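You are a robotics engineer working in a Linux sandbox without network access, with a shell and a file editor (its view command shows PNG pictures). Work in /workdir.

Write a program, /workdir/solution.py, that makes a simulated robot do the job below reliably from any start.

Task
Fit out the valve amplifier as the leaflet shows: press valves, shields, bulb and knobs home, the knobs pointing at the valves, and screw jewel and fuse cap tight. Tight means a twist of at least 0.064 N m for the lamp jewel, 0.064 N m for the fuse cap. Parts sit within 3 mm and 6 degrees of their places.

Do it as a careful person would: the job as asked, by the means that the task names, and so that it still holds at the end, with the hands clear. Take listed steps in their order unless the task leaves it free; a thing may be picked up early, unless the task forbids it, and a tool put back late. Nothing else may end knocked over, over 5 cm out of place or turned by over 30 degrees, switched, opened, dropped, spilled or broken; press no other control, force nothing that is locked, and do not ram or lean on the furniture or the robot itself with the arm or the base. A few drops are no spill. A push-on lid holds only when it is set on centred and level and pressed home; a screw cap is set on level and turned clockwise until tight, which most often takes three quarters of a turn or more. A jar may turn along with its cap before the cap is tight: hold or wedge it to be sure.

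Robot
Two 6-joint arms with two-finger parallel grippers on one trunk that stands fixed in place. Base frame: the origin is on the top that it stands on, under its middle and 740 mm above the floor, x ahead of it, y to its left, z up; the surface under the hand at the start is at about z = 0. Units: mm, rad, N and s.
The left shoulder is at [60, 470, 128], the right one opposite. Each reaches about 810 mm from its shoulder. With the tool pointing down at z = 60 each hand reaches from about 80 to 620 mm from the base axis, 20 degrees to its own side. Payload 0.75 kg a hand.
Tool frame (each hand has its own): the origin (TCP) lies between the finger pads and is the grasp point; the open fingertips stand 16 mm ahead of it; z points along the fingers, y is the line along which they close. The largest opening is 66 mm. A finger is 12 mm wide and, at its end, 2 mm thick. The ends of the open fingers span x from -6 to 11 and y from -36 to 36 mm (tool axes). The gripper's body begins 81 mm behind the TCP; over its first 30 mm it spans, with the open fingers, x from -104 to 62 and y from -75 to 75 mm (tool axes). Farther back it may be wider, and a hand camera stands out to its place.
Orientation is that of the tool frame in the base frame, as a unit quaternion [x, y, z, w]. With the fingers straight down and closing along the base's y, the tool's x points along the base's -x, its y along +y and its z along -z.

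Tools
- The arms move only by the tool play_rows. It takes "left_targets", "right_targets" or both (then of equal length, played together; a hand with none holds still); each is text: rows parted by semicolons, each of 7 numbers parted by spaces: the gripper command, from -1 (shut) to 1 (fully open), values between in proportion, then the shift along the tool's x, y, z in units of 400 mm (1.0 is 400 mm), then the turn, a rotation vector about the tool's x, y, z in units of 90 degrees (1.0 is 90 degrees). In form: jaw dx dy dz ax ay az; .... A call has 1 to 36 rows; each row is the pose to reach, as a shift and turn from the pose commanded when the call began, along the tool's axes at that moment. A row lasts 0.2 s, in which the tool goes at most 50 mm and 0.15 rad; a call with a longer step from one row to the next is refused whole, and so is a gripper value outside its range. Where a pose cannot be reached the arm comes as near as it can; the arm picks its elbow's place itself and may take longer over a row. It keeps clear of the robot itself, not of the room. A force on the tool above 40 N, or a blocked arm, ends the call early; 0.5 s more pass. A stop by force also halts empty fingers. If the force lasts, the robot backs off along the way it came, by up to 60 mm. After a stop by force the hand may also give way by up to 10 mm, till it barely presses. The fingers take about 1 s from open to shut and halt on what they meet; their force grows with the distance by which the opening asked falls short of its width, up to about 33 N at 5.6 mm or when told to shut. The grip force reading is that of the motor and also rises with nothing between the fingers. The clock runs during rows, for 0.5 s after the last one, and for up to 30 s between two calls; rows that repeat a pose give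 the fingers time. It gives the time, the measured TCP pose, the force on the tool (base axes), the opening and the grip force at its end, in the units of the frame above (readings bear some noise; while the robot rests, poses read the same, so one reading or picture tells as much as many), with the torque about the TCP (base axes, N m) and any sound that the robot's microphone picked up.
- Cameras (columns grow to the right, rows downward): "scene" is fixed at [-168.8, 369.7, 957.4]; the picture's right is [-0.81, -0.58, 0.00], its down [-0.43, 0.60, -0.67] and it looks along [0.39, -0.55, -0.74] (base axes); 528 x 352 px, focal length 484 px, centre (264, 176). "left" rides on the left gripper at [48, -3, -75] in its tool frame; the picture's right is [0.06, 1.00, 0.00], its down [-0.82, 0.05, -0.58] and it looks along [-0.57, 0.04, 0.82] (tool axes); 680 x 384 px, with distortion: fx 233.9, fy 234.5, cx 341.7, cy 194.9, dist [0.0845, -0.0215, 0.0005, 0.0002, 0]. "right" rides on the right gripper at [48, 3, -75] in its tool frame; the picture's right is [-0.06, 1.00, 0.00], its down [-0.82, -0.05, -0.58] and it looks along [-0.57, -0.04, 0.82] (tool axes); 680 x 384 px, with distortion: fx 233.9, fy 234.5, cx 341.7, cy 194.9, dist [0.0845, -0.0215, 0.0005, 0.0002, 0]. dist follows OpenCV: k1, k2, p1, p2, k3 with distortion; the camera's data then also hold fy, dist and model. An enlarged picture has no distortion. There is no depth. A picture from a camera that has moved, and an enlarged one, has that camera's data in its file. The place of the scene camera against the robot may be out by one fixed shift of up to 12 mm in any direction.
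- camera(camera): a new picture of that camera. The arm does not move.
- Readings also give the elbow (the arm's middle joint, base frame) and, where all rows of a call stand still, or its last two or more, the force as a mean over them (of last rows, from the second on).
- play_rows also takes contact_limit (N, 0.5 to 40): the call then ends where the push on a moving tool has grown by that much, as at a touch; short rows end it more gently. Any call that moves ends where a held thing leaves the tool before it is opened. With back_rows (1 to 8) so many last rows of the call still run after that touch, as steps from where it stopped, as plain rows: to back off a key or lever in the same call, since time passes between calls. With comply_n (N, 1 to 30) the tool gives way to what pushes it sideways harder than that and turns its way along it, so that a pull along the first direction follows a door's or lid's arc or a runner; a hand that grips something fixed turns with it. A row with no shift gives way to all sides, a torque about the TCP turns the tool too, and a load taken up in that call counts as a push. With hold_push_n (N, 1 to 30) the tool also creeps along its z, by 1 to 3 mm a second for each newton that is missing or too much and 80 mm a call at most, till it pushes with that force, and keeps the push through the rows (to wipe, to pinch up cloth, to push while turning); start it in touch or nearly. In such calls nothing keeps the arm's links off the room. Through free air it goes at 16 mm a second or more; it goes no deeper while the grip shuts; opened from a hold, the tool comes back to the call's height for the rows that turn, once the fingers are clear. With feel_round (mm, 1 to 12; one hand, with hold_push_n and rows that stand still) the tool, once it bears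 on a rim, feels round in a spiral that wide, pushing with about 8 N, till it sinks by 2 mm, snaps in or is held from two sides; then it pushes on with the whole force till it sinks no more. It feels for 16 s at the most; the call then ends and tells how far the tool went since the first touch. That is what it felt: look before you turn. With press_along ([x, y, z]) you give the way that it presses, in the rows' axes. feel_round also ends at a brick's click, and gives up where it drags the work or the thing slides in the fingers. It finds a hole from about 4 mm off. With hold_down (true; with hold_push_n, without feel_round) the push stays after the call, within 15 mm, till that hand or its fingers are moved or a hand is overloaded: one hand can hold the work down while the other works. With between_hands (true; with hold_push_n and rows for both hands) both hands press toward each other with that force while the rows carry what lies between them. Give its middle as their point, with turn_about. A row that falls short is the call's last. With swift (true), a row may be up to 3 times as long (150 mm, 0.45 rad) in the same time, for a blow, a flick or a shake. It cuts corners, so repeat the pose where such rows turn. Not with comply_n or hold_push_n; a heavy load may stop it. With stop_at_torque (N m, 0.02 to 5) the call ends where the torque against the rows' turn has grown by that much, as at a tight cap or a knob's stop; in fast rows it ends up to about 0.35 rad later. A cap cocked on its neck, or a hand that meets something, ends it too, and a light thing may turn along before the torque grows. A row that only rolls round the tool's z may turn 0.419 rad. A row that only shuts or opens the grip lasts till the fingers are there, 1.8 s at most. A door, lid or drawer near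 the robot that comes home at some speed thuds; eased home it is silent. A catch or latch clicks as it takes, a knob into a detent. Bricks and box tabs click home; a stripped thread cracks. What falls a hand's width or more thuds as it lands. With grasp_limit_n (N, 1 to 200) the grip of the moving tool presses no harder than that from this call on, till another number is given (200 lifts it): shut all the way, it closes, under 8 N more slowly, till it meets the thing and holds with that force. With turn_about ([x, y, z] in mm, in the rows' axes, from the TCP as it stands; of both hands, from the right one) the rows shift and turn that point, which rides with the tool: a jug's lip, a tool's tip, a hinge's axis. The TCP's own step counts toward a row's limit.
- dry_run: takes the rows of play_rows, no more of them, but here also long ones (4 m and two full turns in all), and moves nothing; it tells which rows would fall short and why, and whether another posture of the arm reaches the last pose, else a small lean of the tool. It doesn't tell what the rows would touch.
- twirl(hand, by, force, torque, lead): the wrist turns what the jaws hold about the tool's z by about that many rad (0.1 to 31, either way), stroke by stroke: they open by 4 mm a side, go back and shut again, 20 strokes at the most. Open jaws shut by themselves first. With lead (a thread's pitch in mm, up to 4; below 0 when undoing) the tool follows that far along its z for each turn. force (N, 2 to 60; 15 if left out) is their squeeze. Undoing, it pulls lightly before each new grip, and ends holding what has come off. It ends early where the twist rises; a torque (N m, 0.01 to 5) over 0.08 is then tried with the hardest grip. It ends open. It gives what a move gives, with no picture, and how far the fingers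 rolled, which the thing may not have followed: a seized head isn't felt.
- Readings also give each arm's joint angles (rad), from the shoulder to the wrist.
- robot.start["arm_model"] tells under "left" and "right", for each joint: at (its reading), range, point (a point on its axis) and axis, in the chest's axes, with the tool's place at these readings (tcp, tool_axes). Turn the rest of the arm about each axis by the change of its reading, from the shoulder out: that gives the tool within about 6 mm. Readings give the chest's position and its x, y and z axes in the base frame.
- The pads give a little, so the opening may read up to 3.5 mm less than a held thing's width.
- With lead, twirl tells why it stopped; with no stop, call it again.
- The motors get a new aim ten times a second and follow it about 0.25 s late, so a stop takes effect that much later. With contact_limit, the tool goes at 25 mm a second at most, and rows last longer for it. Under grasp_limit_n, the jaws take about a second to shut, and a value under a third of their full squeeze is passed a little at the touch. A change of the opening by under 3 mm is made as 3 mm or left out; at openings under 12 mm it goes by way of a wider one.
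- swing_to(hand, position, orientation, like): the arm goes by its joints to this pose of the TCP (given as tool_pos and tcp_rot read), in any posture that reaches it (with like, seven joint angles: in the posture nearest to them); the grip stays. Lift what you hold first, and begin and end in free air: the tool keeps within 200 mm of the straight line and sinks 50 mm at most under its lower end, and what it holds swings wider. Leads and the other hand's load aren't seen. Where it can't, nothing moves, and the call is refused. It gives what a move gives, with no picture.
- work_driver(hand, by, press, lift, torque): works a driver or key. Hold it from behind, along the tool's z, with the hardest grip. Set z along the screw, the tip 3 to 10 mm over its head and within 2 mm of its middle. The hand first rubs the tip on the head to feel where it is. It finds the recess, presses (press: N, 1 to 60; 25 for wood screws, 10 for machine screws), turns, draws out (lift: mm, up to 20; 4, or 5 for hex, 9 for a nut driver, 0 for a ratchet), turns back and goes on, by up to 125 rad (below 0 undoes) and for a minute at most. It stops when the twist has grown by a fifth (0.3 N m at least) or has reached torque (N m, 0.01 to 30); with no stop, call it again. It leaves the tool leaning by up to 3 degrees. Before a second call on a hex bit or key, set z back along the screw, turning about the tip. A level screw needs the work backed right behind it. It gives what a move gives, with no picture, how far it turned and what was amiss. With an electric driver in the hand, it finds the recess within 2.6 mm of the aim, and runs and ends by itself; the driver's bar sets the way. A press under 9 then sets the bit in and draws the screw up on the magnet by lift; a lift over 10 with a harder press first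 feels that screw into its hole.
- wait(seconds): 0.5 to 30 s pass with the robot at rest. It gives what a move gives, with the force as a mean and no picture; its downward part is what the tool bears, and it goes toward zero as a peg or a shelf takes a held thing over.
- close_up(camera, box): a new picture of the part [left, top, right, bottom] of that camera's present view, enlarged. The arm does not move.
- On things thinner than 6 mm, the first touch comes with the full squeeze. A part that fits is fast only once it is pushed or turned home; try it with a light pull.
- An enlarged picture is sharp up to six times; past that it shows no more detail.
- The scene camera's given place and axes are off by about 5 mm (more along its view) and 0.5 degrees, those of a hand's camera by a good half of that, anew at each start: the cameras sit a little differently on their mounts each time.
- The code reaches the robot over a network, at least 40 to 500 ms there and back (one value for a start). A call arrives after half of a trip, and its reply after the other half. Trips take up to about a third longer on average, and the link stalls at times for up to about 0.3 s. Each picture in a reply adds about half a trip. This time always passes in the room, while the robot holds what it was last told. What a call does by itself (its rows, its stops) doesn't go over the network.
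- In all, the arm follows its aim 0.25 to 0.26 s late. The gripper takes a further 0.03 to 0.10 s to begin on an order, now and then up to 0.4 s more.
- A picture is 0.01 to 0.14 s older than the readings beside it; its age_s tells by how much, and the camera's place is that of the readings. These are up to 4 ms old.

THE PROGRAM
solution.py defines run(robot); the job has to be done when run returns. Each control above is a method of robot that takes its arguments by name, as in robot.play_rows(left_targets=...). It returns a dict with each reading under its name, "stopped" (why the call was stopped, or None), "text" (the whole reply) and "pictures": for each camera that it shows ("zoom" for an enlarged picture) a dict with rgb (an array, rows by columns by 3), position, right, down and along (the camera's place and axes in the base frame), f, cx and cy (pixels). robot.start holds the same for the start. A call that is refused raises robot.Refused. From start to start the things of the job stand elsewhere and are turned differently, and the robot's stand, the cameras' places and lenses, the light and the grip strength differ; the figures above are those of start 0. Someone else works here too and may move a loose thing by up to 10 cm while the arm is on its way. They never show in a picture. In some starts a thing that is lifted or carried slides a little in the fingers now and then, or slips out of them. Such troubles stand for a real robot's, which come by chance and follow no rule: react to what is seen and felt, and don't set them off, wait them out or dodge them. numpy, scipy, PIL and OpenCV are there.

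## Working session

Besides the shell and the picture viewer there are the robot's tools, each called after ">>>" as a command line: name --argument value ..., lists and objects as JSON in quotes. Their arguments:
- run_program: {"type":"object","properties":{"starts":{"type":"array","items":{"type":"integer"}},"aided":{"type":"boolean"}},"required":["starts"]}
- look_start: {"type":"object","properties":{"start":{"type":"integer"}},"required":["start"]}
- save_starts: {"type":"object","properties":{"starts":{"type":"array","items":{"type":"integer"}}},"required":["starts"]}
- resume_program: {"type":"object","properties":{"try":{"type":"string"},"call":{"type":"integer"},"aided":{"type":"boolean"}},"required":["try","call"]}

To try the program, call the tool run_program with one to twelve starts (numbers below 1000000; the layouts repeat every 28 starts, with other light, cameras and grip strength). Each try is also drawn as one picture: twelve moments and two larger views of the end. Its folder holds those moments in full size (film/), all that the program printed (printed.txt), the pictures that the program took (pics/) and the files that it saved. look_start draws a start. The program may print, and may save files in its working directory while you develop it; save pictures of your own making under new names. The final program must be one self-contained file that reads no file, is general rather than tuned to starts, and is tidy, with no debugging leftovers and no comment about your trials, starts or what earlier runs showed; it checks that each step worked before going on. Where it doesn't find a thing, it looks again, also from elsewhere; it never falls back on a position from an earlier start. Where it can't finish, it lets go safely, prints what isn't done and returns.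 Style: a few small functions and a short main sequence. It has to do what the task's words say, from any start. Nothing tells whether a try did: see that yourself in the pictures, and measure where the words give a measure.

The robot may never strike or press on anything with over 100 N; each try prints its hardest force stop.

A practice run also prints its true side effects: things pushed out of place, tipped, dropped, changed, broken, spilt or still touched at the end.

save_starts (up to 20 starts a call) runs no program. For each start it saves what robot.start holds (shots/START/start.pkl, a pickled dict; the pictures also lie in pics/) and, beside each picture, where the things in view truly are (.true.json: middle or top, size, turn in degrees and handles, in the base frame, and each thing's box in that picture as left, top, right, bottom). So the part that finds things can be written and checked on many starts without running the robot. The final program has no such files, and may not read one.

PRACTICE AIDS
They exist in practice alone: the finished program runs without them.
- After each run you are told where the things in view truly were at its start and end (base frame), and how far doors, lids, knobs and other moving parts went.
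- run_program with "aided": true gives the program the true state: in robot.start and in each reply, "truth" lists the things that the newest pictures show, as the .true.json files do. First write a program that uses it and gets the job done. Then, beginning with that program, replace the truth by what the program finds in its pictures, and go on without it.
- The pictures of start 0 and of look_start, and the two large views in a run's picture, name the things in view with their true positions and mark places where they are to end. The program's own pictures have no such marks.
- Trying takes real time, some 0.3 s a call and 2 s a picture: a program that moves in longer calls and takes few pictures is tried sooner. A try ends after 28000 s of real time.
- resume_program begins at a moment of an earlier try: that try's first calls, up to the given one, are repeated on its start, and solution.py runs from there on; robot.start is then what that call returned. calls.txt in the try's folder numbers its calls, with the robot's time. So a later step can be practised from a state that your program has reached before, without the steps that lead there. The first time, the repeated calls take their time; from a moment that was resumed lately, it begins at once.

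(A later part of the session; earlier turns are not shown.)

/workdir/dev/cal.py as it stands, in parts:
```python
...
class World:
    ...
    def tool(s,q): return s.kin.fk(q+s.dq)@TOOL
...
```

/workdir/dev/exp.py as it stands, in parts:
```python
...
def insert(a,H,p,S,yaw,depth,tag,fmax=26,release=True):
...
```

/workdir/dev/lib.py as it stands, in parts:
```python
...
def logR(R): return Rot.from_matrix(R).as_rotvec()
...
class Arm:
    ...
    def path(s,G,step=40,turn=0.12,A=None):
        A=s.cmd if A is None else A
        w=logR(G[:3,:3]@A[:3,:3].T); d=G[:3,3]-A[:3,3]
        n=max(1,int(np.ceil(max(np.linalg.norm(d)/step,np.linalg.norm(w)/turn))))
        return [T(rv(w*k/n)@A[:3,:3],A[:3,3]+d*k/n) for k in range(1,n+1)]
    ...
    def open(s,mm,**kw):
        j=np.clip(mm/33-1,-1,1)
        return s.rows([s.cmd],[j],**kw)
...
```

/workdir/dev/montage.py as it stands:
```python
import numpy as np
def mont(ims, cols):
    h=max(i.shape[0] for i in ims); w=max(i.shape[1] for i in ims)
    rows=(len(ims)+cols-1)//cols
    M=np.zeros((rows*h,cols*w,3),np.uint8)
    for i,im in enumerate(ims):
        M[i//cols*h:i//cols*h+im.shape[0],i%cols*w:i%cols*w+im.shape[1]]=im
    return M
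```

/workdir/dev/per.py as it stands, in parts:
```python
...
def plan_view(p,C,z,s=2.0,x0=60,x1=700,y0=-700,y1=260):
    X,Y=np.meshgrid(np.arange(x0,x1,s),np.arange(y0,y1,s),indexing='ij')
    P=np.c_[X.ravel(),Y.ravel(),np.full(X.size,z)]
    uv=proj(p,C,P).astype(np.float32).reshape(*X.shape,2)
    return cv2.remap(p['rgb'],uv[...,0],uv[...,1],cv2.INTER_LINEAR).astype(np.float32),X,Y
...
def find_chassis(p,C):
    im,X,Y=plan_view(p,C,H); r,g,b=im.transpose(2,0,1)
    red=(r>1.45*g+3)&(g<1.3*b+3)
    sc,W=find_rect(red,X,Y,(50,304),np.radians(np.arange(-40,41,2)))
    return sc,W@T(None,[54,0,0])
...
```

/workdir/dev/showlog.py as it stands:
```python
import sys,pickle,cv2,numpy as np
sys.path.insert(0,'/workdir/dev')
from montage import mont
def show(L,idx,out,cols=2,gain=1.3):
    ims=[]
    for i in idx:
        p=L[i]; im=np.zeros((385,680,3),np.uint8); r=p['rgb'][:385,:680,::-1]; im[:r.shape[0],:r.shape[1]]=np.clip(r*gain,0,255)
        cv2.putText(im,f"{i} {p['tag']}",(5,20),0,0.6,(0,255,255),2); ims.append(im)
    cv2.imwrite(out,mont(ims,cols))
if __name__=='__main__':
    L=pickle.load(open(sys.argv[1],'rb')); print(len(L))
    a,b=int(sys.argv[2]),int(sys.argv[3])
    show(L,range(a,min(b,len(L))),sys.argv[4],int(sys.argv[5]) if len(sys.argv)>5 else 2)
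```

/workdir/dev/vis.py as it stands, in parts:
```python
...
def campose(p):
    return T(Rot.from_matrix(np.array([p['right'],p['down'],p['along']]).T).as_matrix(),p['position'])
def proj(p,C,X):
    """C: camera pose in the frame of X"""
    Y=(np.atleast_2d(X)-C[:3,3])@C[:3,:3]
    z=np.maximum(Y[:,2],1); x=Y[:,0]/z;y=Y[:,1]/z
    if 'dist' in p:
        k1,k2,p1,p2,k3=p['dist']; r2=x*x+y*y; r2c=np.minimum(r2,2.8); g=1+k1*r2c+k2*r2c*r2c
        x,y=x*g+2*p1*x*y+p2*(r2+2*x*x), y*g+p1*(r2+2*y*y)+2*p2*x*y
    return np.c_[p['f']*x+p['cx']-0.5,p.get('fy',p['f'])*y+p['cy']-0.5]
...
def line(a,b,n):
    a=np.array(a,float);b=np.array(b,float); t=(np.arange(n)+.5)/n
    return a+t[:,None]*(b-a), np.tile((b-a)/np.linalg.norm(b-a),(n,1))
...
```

View /workdir/view/a.png

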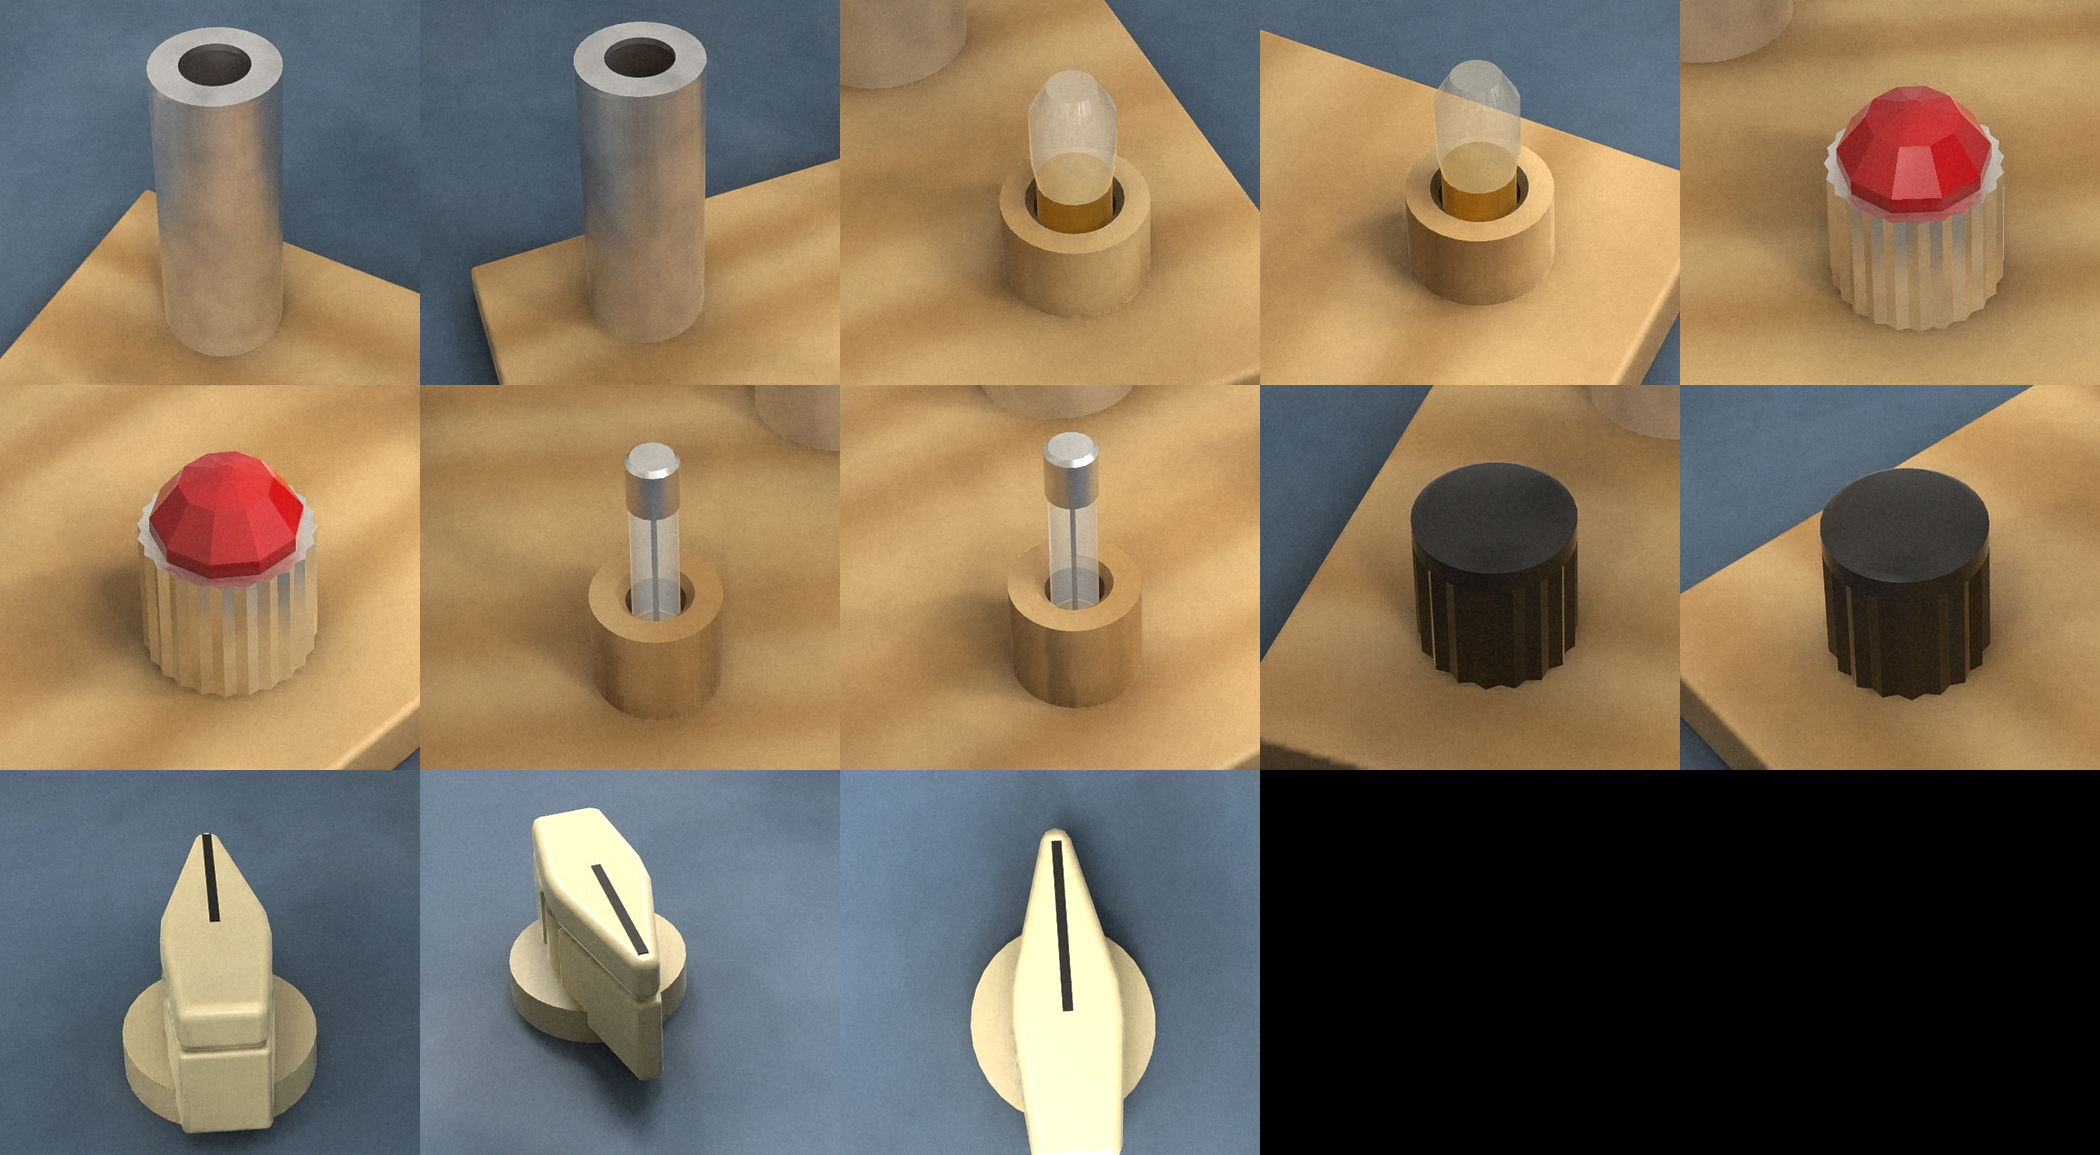

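```bash
cd /workdir; cat > dev/geo.py <<'E'
import sys; sys.path.insert(0,'/workdir/dev')
from showlog import *
from vis import *
L=pickle.load(open('/workdir/runs/022_start0/log.pkl','rb'))
def grid(p,xy,z0,z1,half,s):
    C=p['C']; d=np.r_[xy,0]-C[:3,3]; d[2]=0; d/=np.linalg.norm(d); e=np.array([d[1],-d[0],0])
    U,Z=np.meshgrid(np.arange(-half,half,1/s),np.arange(z1,z0,-1/s))
    X=np.r_[xy,0]+U[...,None]*e+Z[...,None]*[0,0,1]
    uv=proj(p,C,X.reshape(-1,3)).astype(np.float32).reshape(*U.shape,2)
    im=np.clip(cv2.remap(p['rgb'],uv[...,0],uv[...,1],cv2.INTER_CUBIC)[...,::-1]*1.3,0,255).astype(np.uint8); o=im.copy()
    for z in range(int(np.ceil(z0/5)*5),z1,5):
        y=int((z1-z)*s); cv2.line(o,(0,y),(999,y),(0,255,0),1); cv2.putText(im,str(z),(0,y-2),0,.4,(0,255,255),1); cv2.putText(o,str(z),(0,y-2),0,.4,(0,255,255),1)
    for u in range(-20,21,5): x=int((u+half)*s); cv2.line(o,(x,0),(x,2000),(0,255,0) if u else (0,0,255),1)
    return cv2.addWeighted(im,.7,o,.3,0)
if __name__=='__main__':
    ims=[grid(p,p['X'][:2]+[-2,-.5],10,115,22,7) for p in L[:6]]
    cv2.imwrite('/workdir/view/a.png',mont(ims,6))
    ims=[grid(p,p['X'][:2],0,85 if i<2 else 48,16,7 if i<2 else 12) for i,p in enumerate(L[6:16])]
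    cv2.imwrite('/workdir/view/b.png',mont(ims,5))
E
python dev/geo.py
```

```text
(no output)
```

View /workdir/view/a.png

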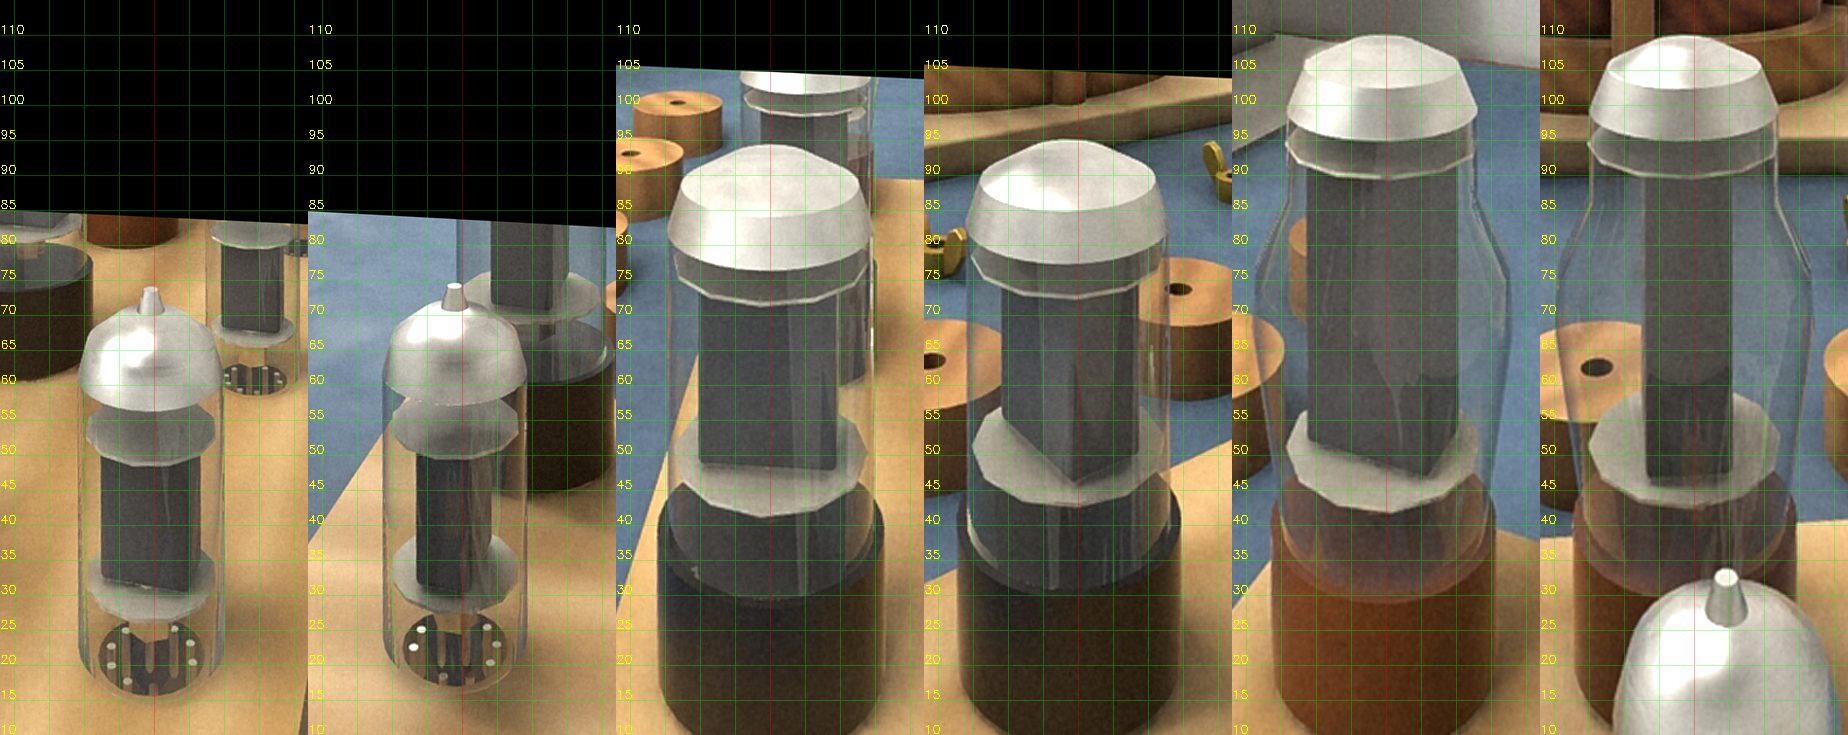

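View /workdir/view/b.png

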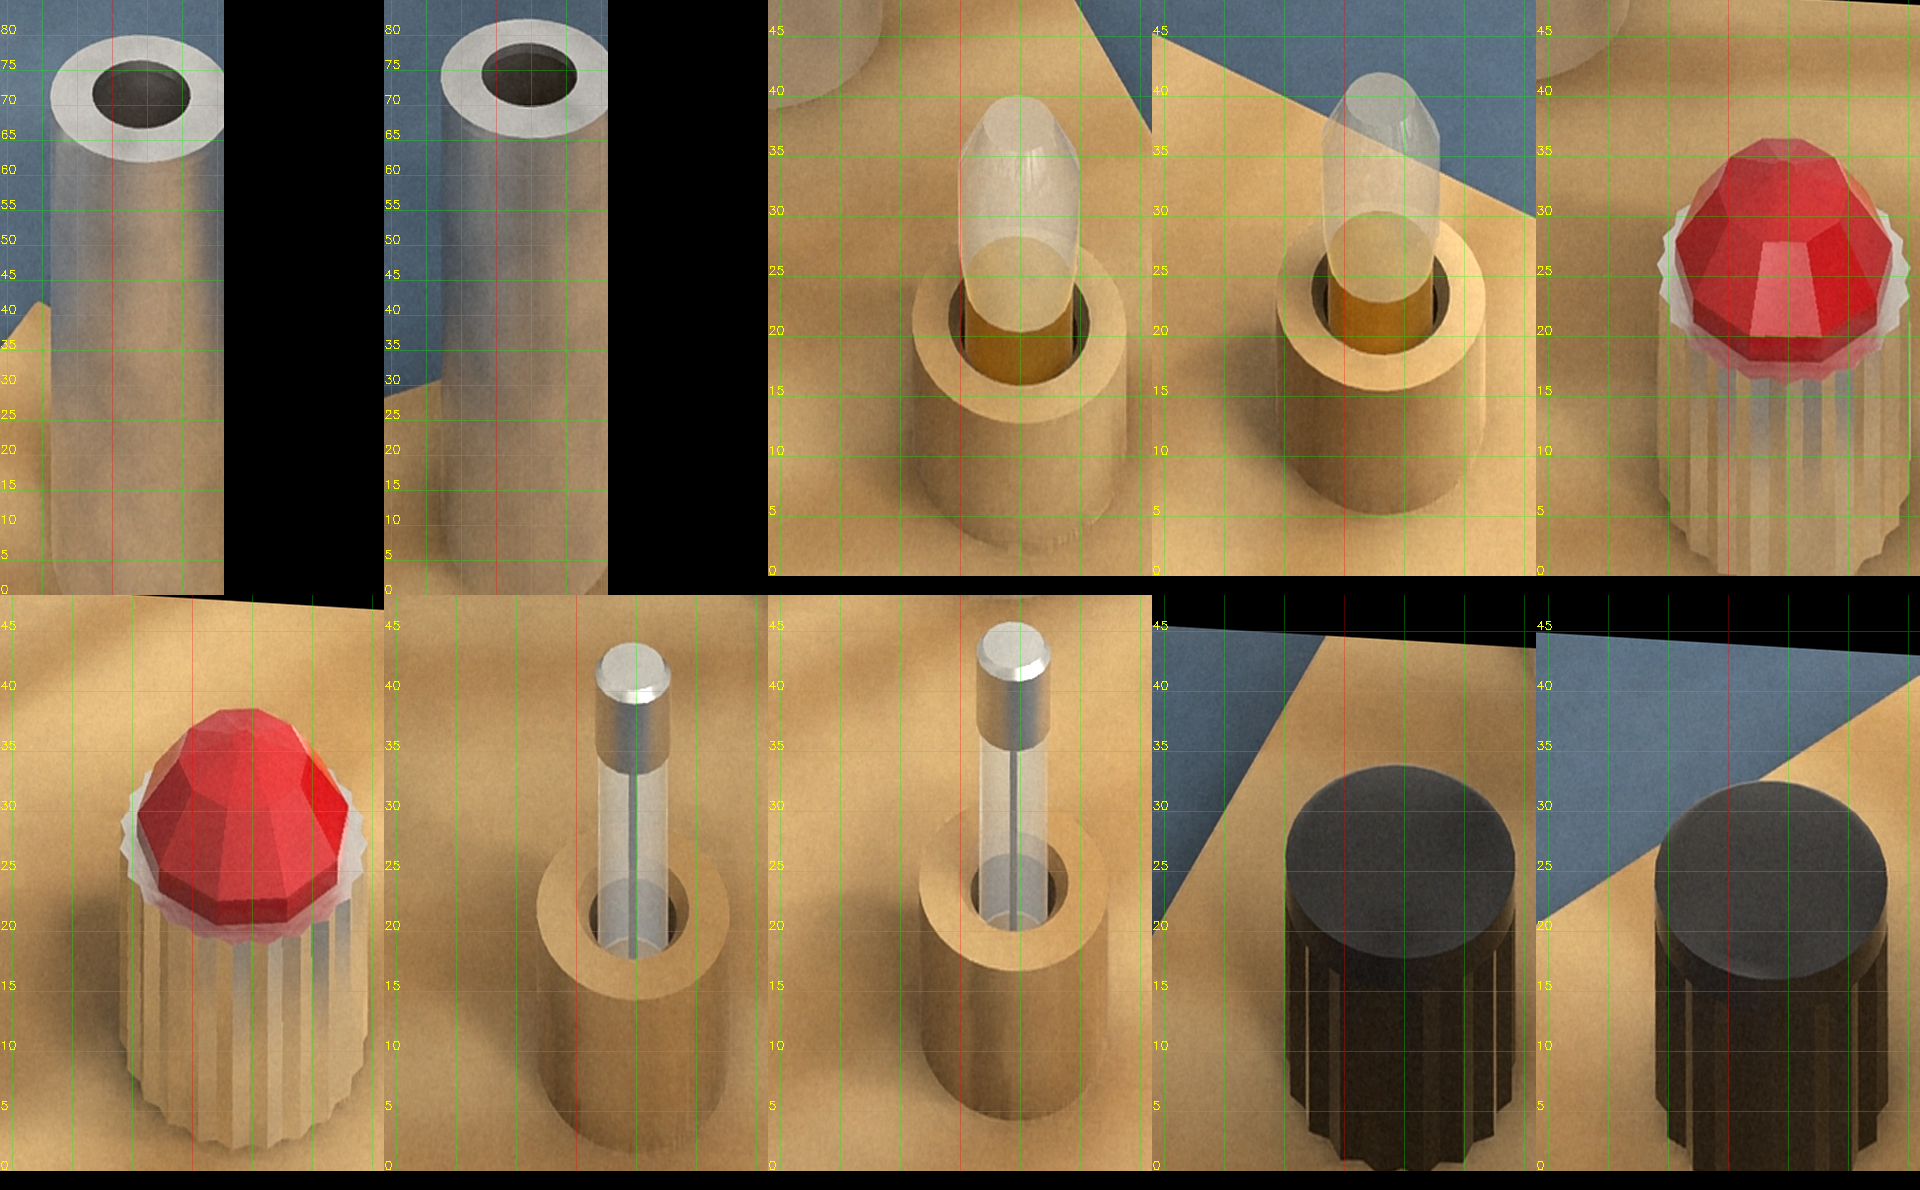

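```bash
cd /workdir; cat > dev/geo2.py <<'E'
from geo import *
ims=[]
for p in L[16:]:
  print(p['C'][:3,3])
  for z in (16.5,4.5):
    s=14; U,V=np.meshgrid(np.arange(-15,15,1/s),np.arange(22,-20,-1/s)); a=np.radians(-25)
    X=np.array([178.5,-199.5,z])+V[...,None]*[np.cos(a),np.sin(a),0]+U[...,None]*[np.sin(a),-np.cos(a),0]
    uv=proj(p,p['C'],X.reshape(-1,3)).astype(np.float32).reshape(*U.shape,2)
    im=np.clip(cv2.remap(p['rgb'],uv[...,0],uv[...,1],cv2.INTER_CUBIC)[...,::-1]*1.,0,255).astype(np.uint8); o=im.copy()
    for v in range(-20,22,5): y=int((22-v)*s); cv2.line(o,(0,y),(999,y),(0,160,0) if v else (0,0,255),1); cv2.putText(im,str(v),(0,y-2),0,.4,(0,255,255),1)
    for u in range(-15,15,5): x=int((u+15)*s); cv2.line(o,(x,0),(x,999),(0,160,0) if u else (0,0,255),1)
    ims.append(cv2.addWeighted(im,.6,o,.4,0))
cv2.imwrite('/workdir/view/a.png',mont(ims[::2]+ims[1::2],3))
E
cd dev; python geo2.py
```

```text
[  87.83 -153.36   88.21]
[ 263.5  -269.37   88.05]
[ 180.63 -194.57  127.26]
```

View /workdir/view/a.png

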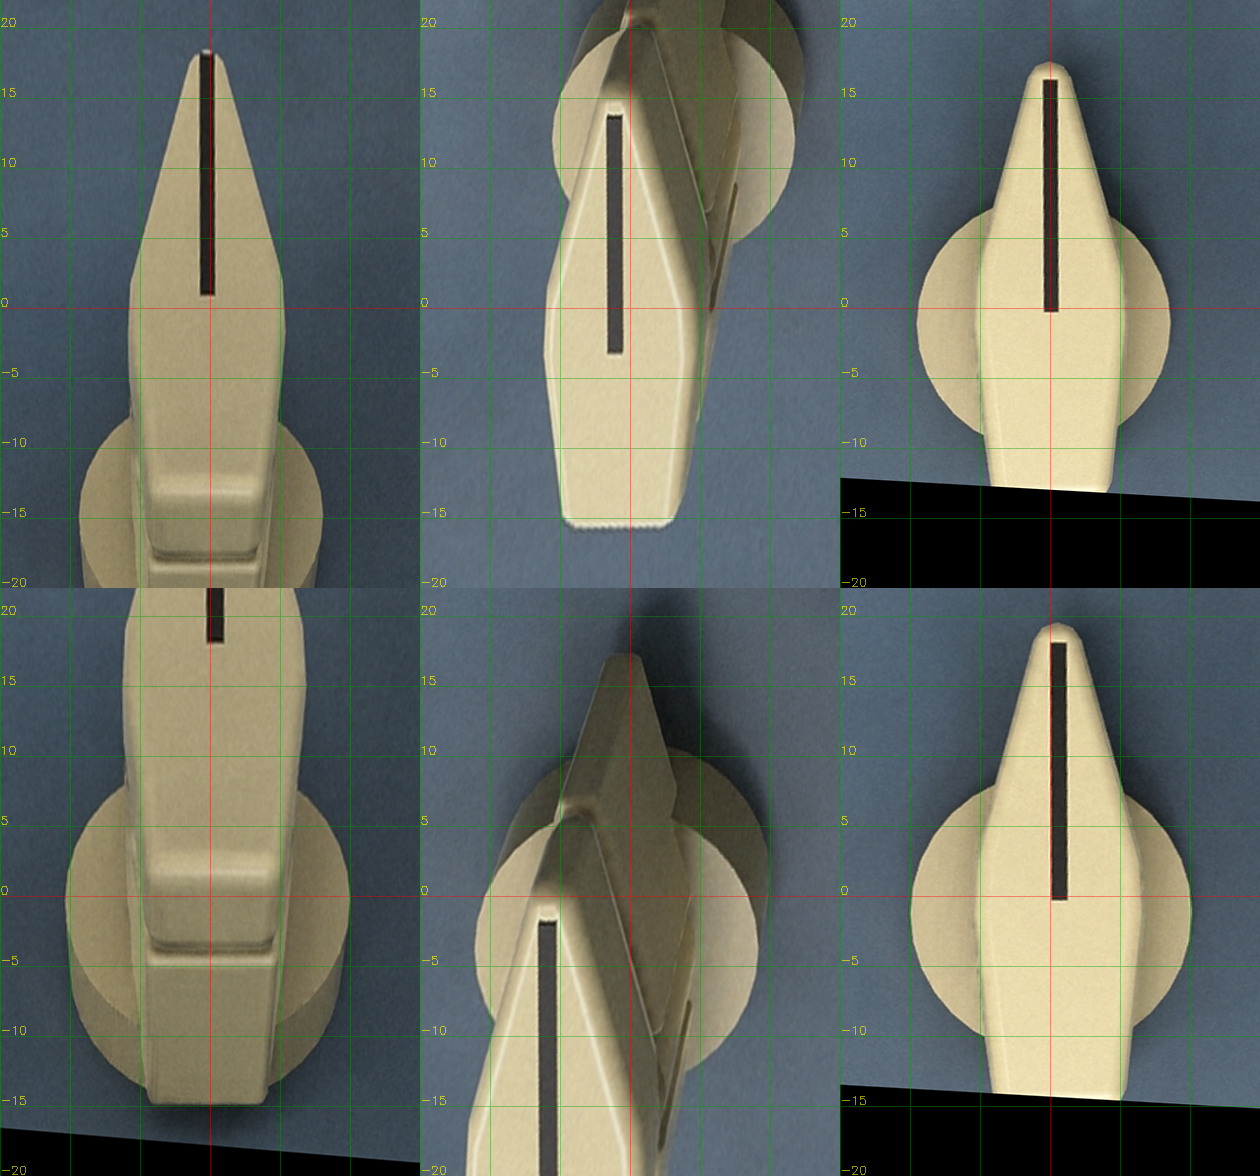

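```bash
cd /workdir; python - <<'E'
import sys; sys.path.insert(0,'dev')
from showlog import *
from cal import *
ims=[]
for s in range(20):
    im=cv2.imread(f'shots/{s}/pics/000_scene.png'); ims.append(im[20:330,40:440])
cv2.imwrite('view/a.png',mont(ims,5))
d=pickle.load(open('runs/011_start0/cal.pkl','rb')); w=d['w']; print(w.W,w.M,w.dq)
L=pickle.load(open('runs/022_start0/log.pkl','rb')); p=L[3]; print(inv(w.tool(p['qi'])@w.M)@p['C'])
print(w.kin.range, w.kin.pt, w.kin.ax, w.kin.at)
E
```

```text
[[   1.     -0.      0.    374.74]
 [   0.      1.      0.   -210.75]
 [   0.      0.      1.     51.69]
 [   0.      0.      0.      1.  ]] [[ -0.06  -0.82  -0.58  51.52]
 [  1.    -0.05  -0.04   2.61]
 [  0.    -0.58   0.82 -77.64]
 [  0.     0.     0.     1.  ]] [-0.   -0.   -0.   -0.01  0.02 -0.05]
[[ 1.    0.    0.    0.52]
 [-0.    1.    0.    0.33]
 [-0.   -0.    1.    0.71]
 [ 0.    0.    0.    1.  ]]
[[-3.05  3.05]
 [-1.82  1.22]
 [ 0.03  3.11]
 [-3.05  3.05]
 [-1.83  2.2 ]
 [-3.05  3.05]] [[  60.19 -469.98   80.  ]
 [  60.19 -469.98  128.  ]
 [  22.29 -471.59  431.5 ]
 [ 208.79 -463.62  503.1 ]
 [ 302.08 -459.58  538.9 ]
 [ 300.78 -459.88  434.2 ]] [[ 0.    0.    1.  ]
 [-0.04  1.    0.  ]
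 [-0.04  1.    0.  ]
 [ 0.93  0.04  0.36]
 [-0.04  1.   -0.  ]
 [-0.01 -0.   -1.  ]] [ 0.04 -0.32  1.53 -0.    1.95  0.04]
```

View /workdir/view/a.png

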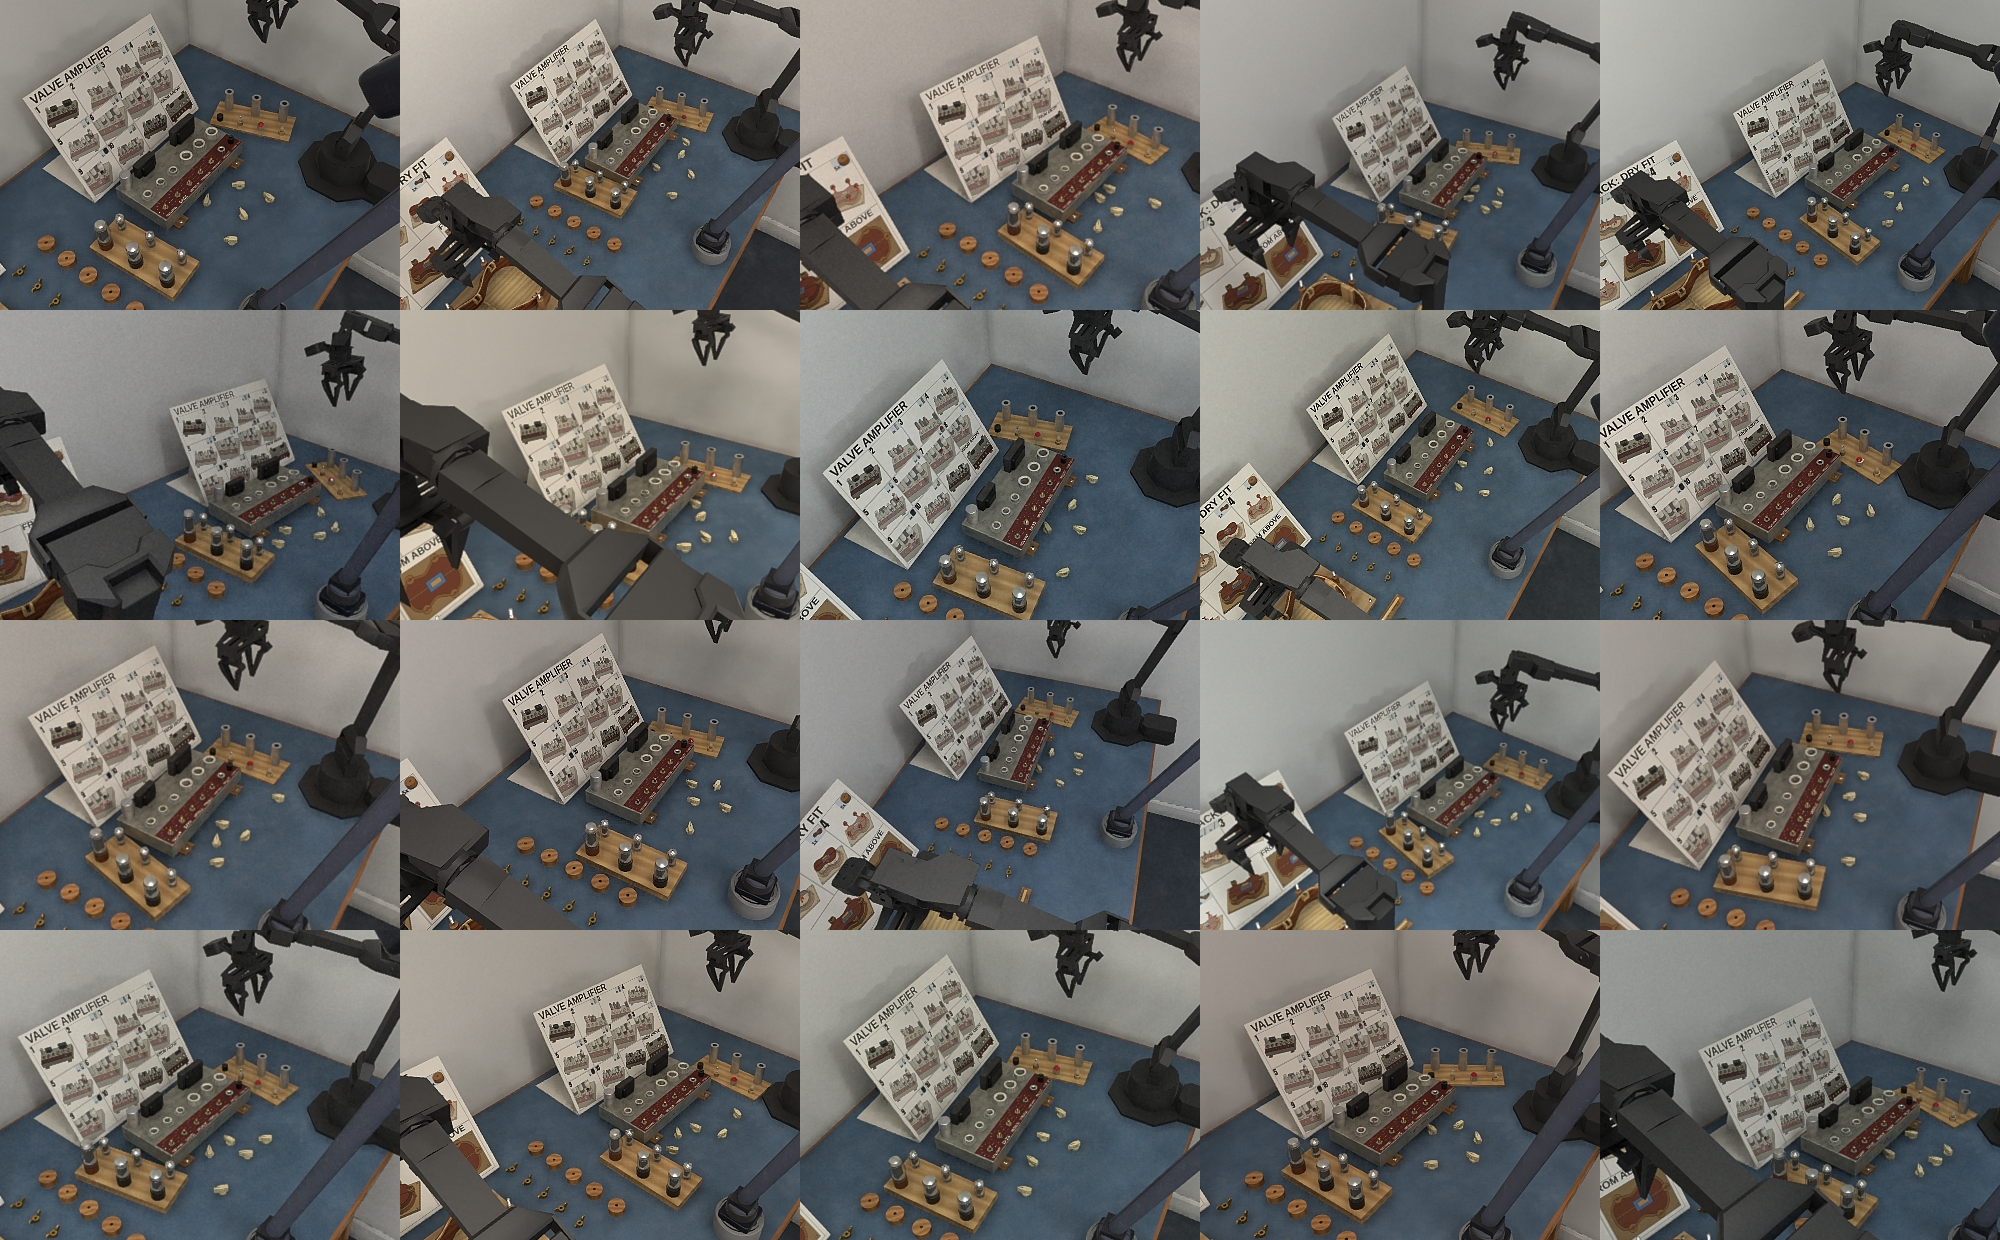

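```bash
cd /workdir; python - <<'E'
import sys; sys.path.insert(0,'dev')
from cal import *
for s in range(0,20):
    st=pickle.load(open(f'shots/{s}/start.pkl','rb')); p=st['pictures']['scene']; C=campose(p)
    if s==0:
        foot=onz(p,C,[134,225],0)[0]; print('foot',foot)
        for uv in ([62,122],[191,34]):
            d=ray(p,C,uv)[0]; print([ (C[:3,3]+d*(z-C[2,3])/d[2]).round() for z in (200,230,260,290)])
for s in range(12):
    L=pickle.load(open(f'runs/005_start{s}/log.pkl','rb')); p=L[1]; C=campose(p)
    im,X,Y=plan_view(p,C,0,2.0,400,560,-450,50); g=im.mean(2)
    sc,W=find_chassis(L[0],campose(L[0]))
    print(s,W[:2,3],np.degrees(logR(W[:3,:3])[2]).round())
E
```

```text
foot [496.44 -18.59   0.  ]
[array([712., -51., 200.]), array([677., -34., 230.]), array([642., -18., 260.]), array([607.,  -1., 290.])]
[array([ 716., -513.,  200.]), array([ 681., -478.,  230.]), array([ 646., -443.,  260.]), array([ 611., -408.,  290.])]
0 [ 385.87 -203.77] -4.0
1 [ 383.87 -213.77] -4.0
2 [ 373.87 -209.77] -4.0
3 [ 361.97 -190.12] 2.0
4 [ 394. -230.] 0.0
5 [ 383.97 -209.88] -2.0
6 [ 375.97 -218.12] 2.0
7 [ 382. -204.] 0.0
8 [ 373.97 -196.12] 2.0
9 [ 388. -208.] 0.0
10 [ 372. -202.] 0.0
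11 [ 358. -216.] 0.0
```

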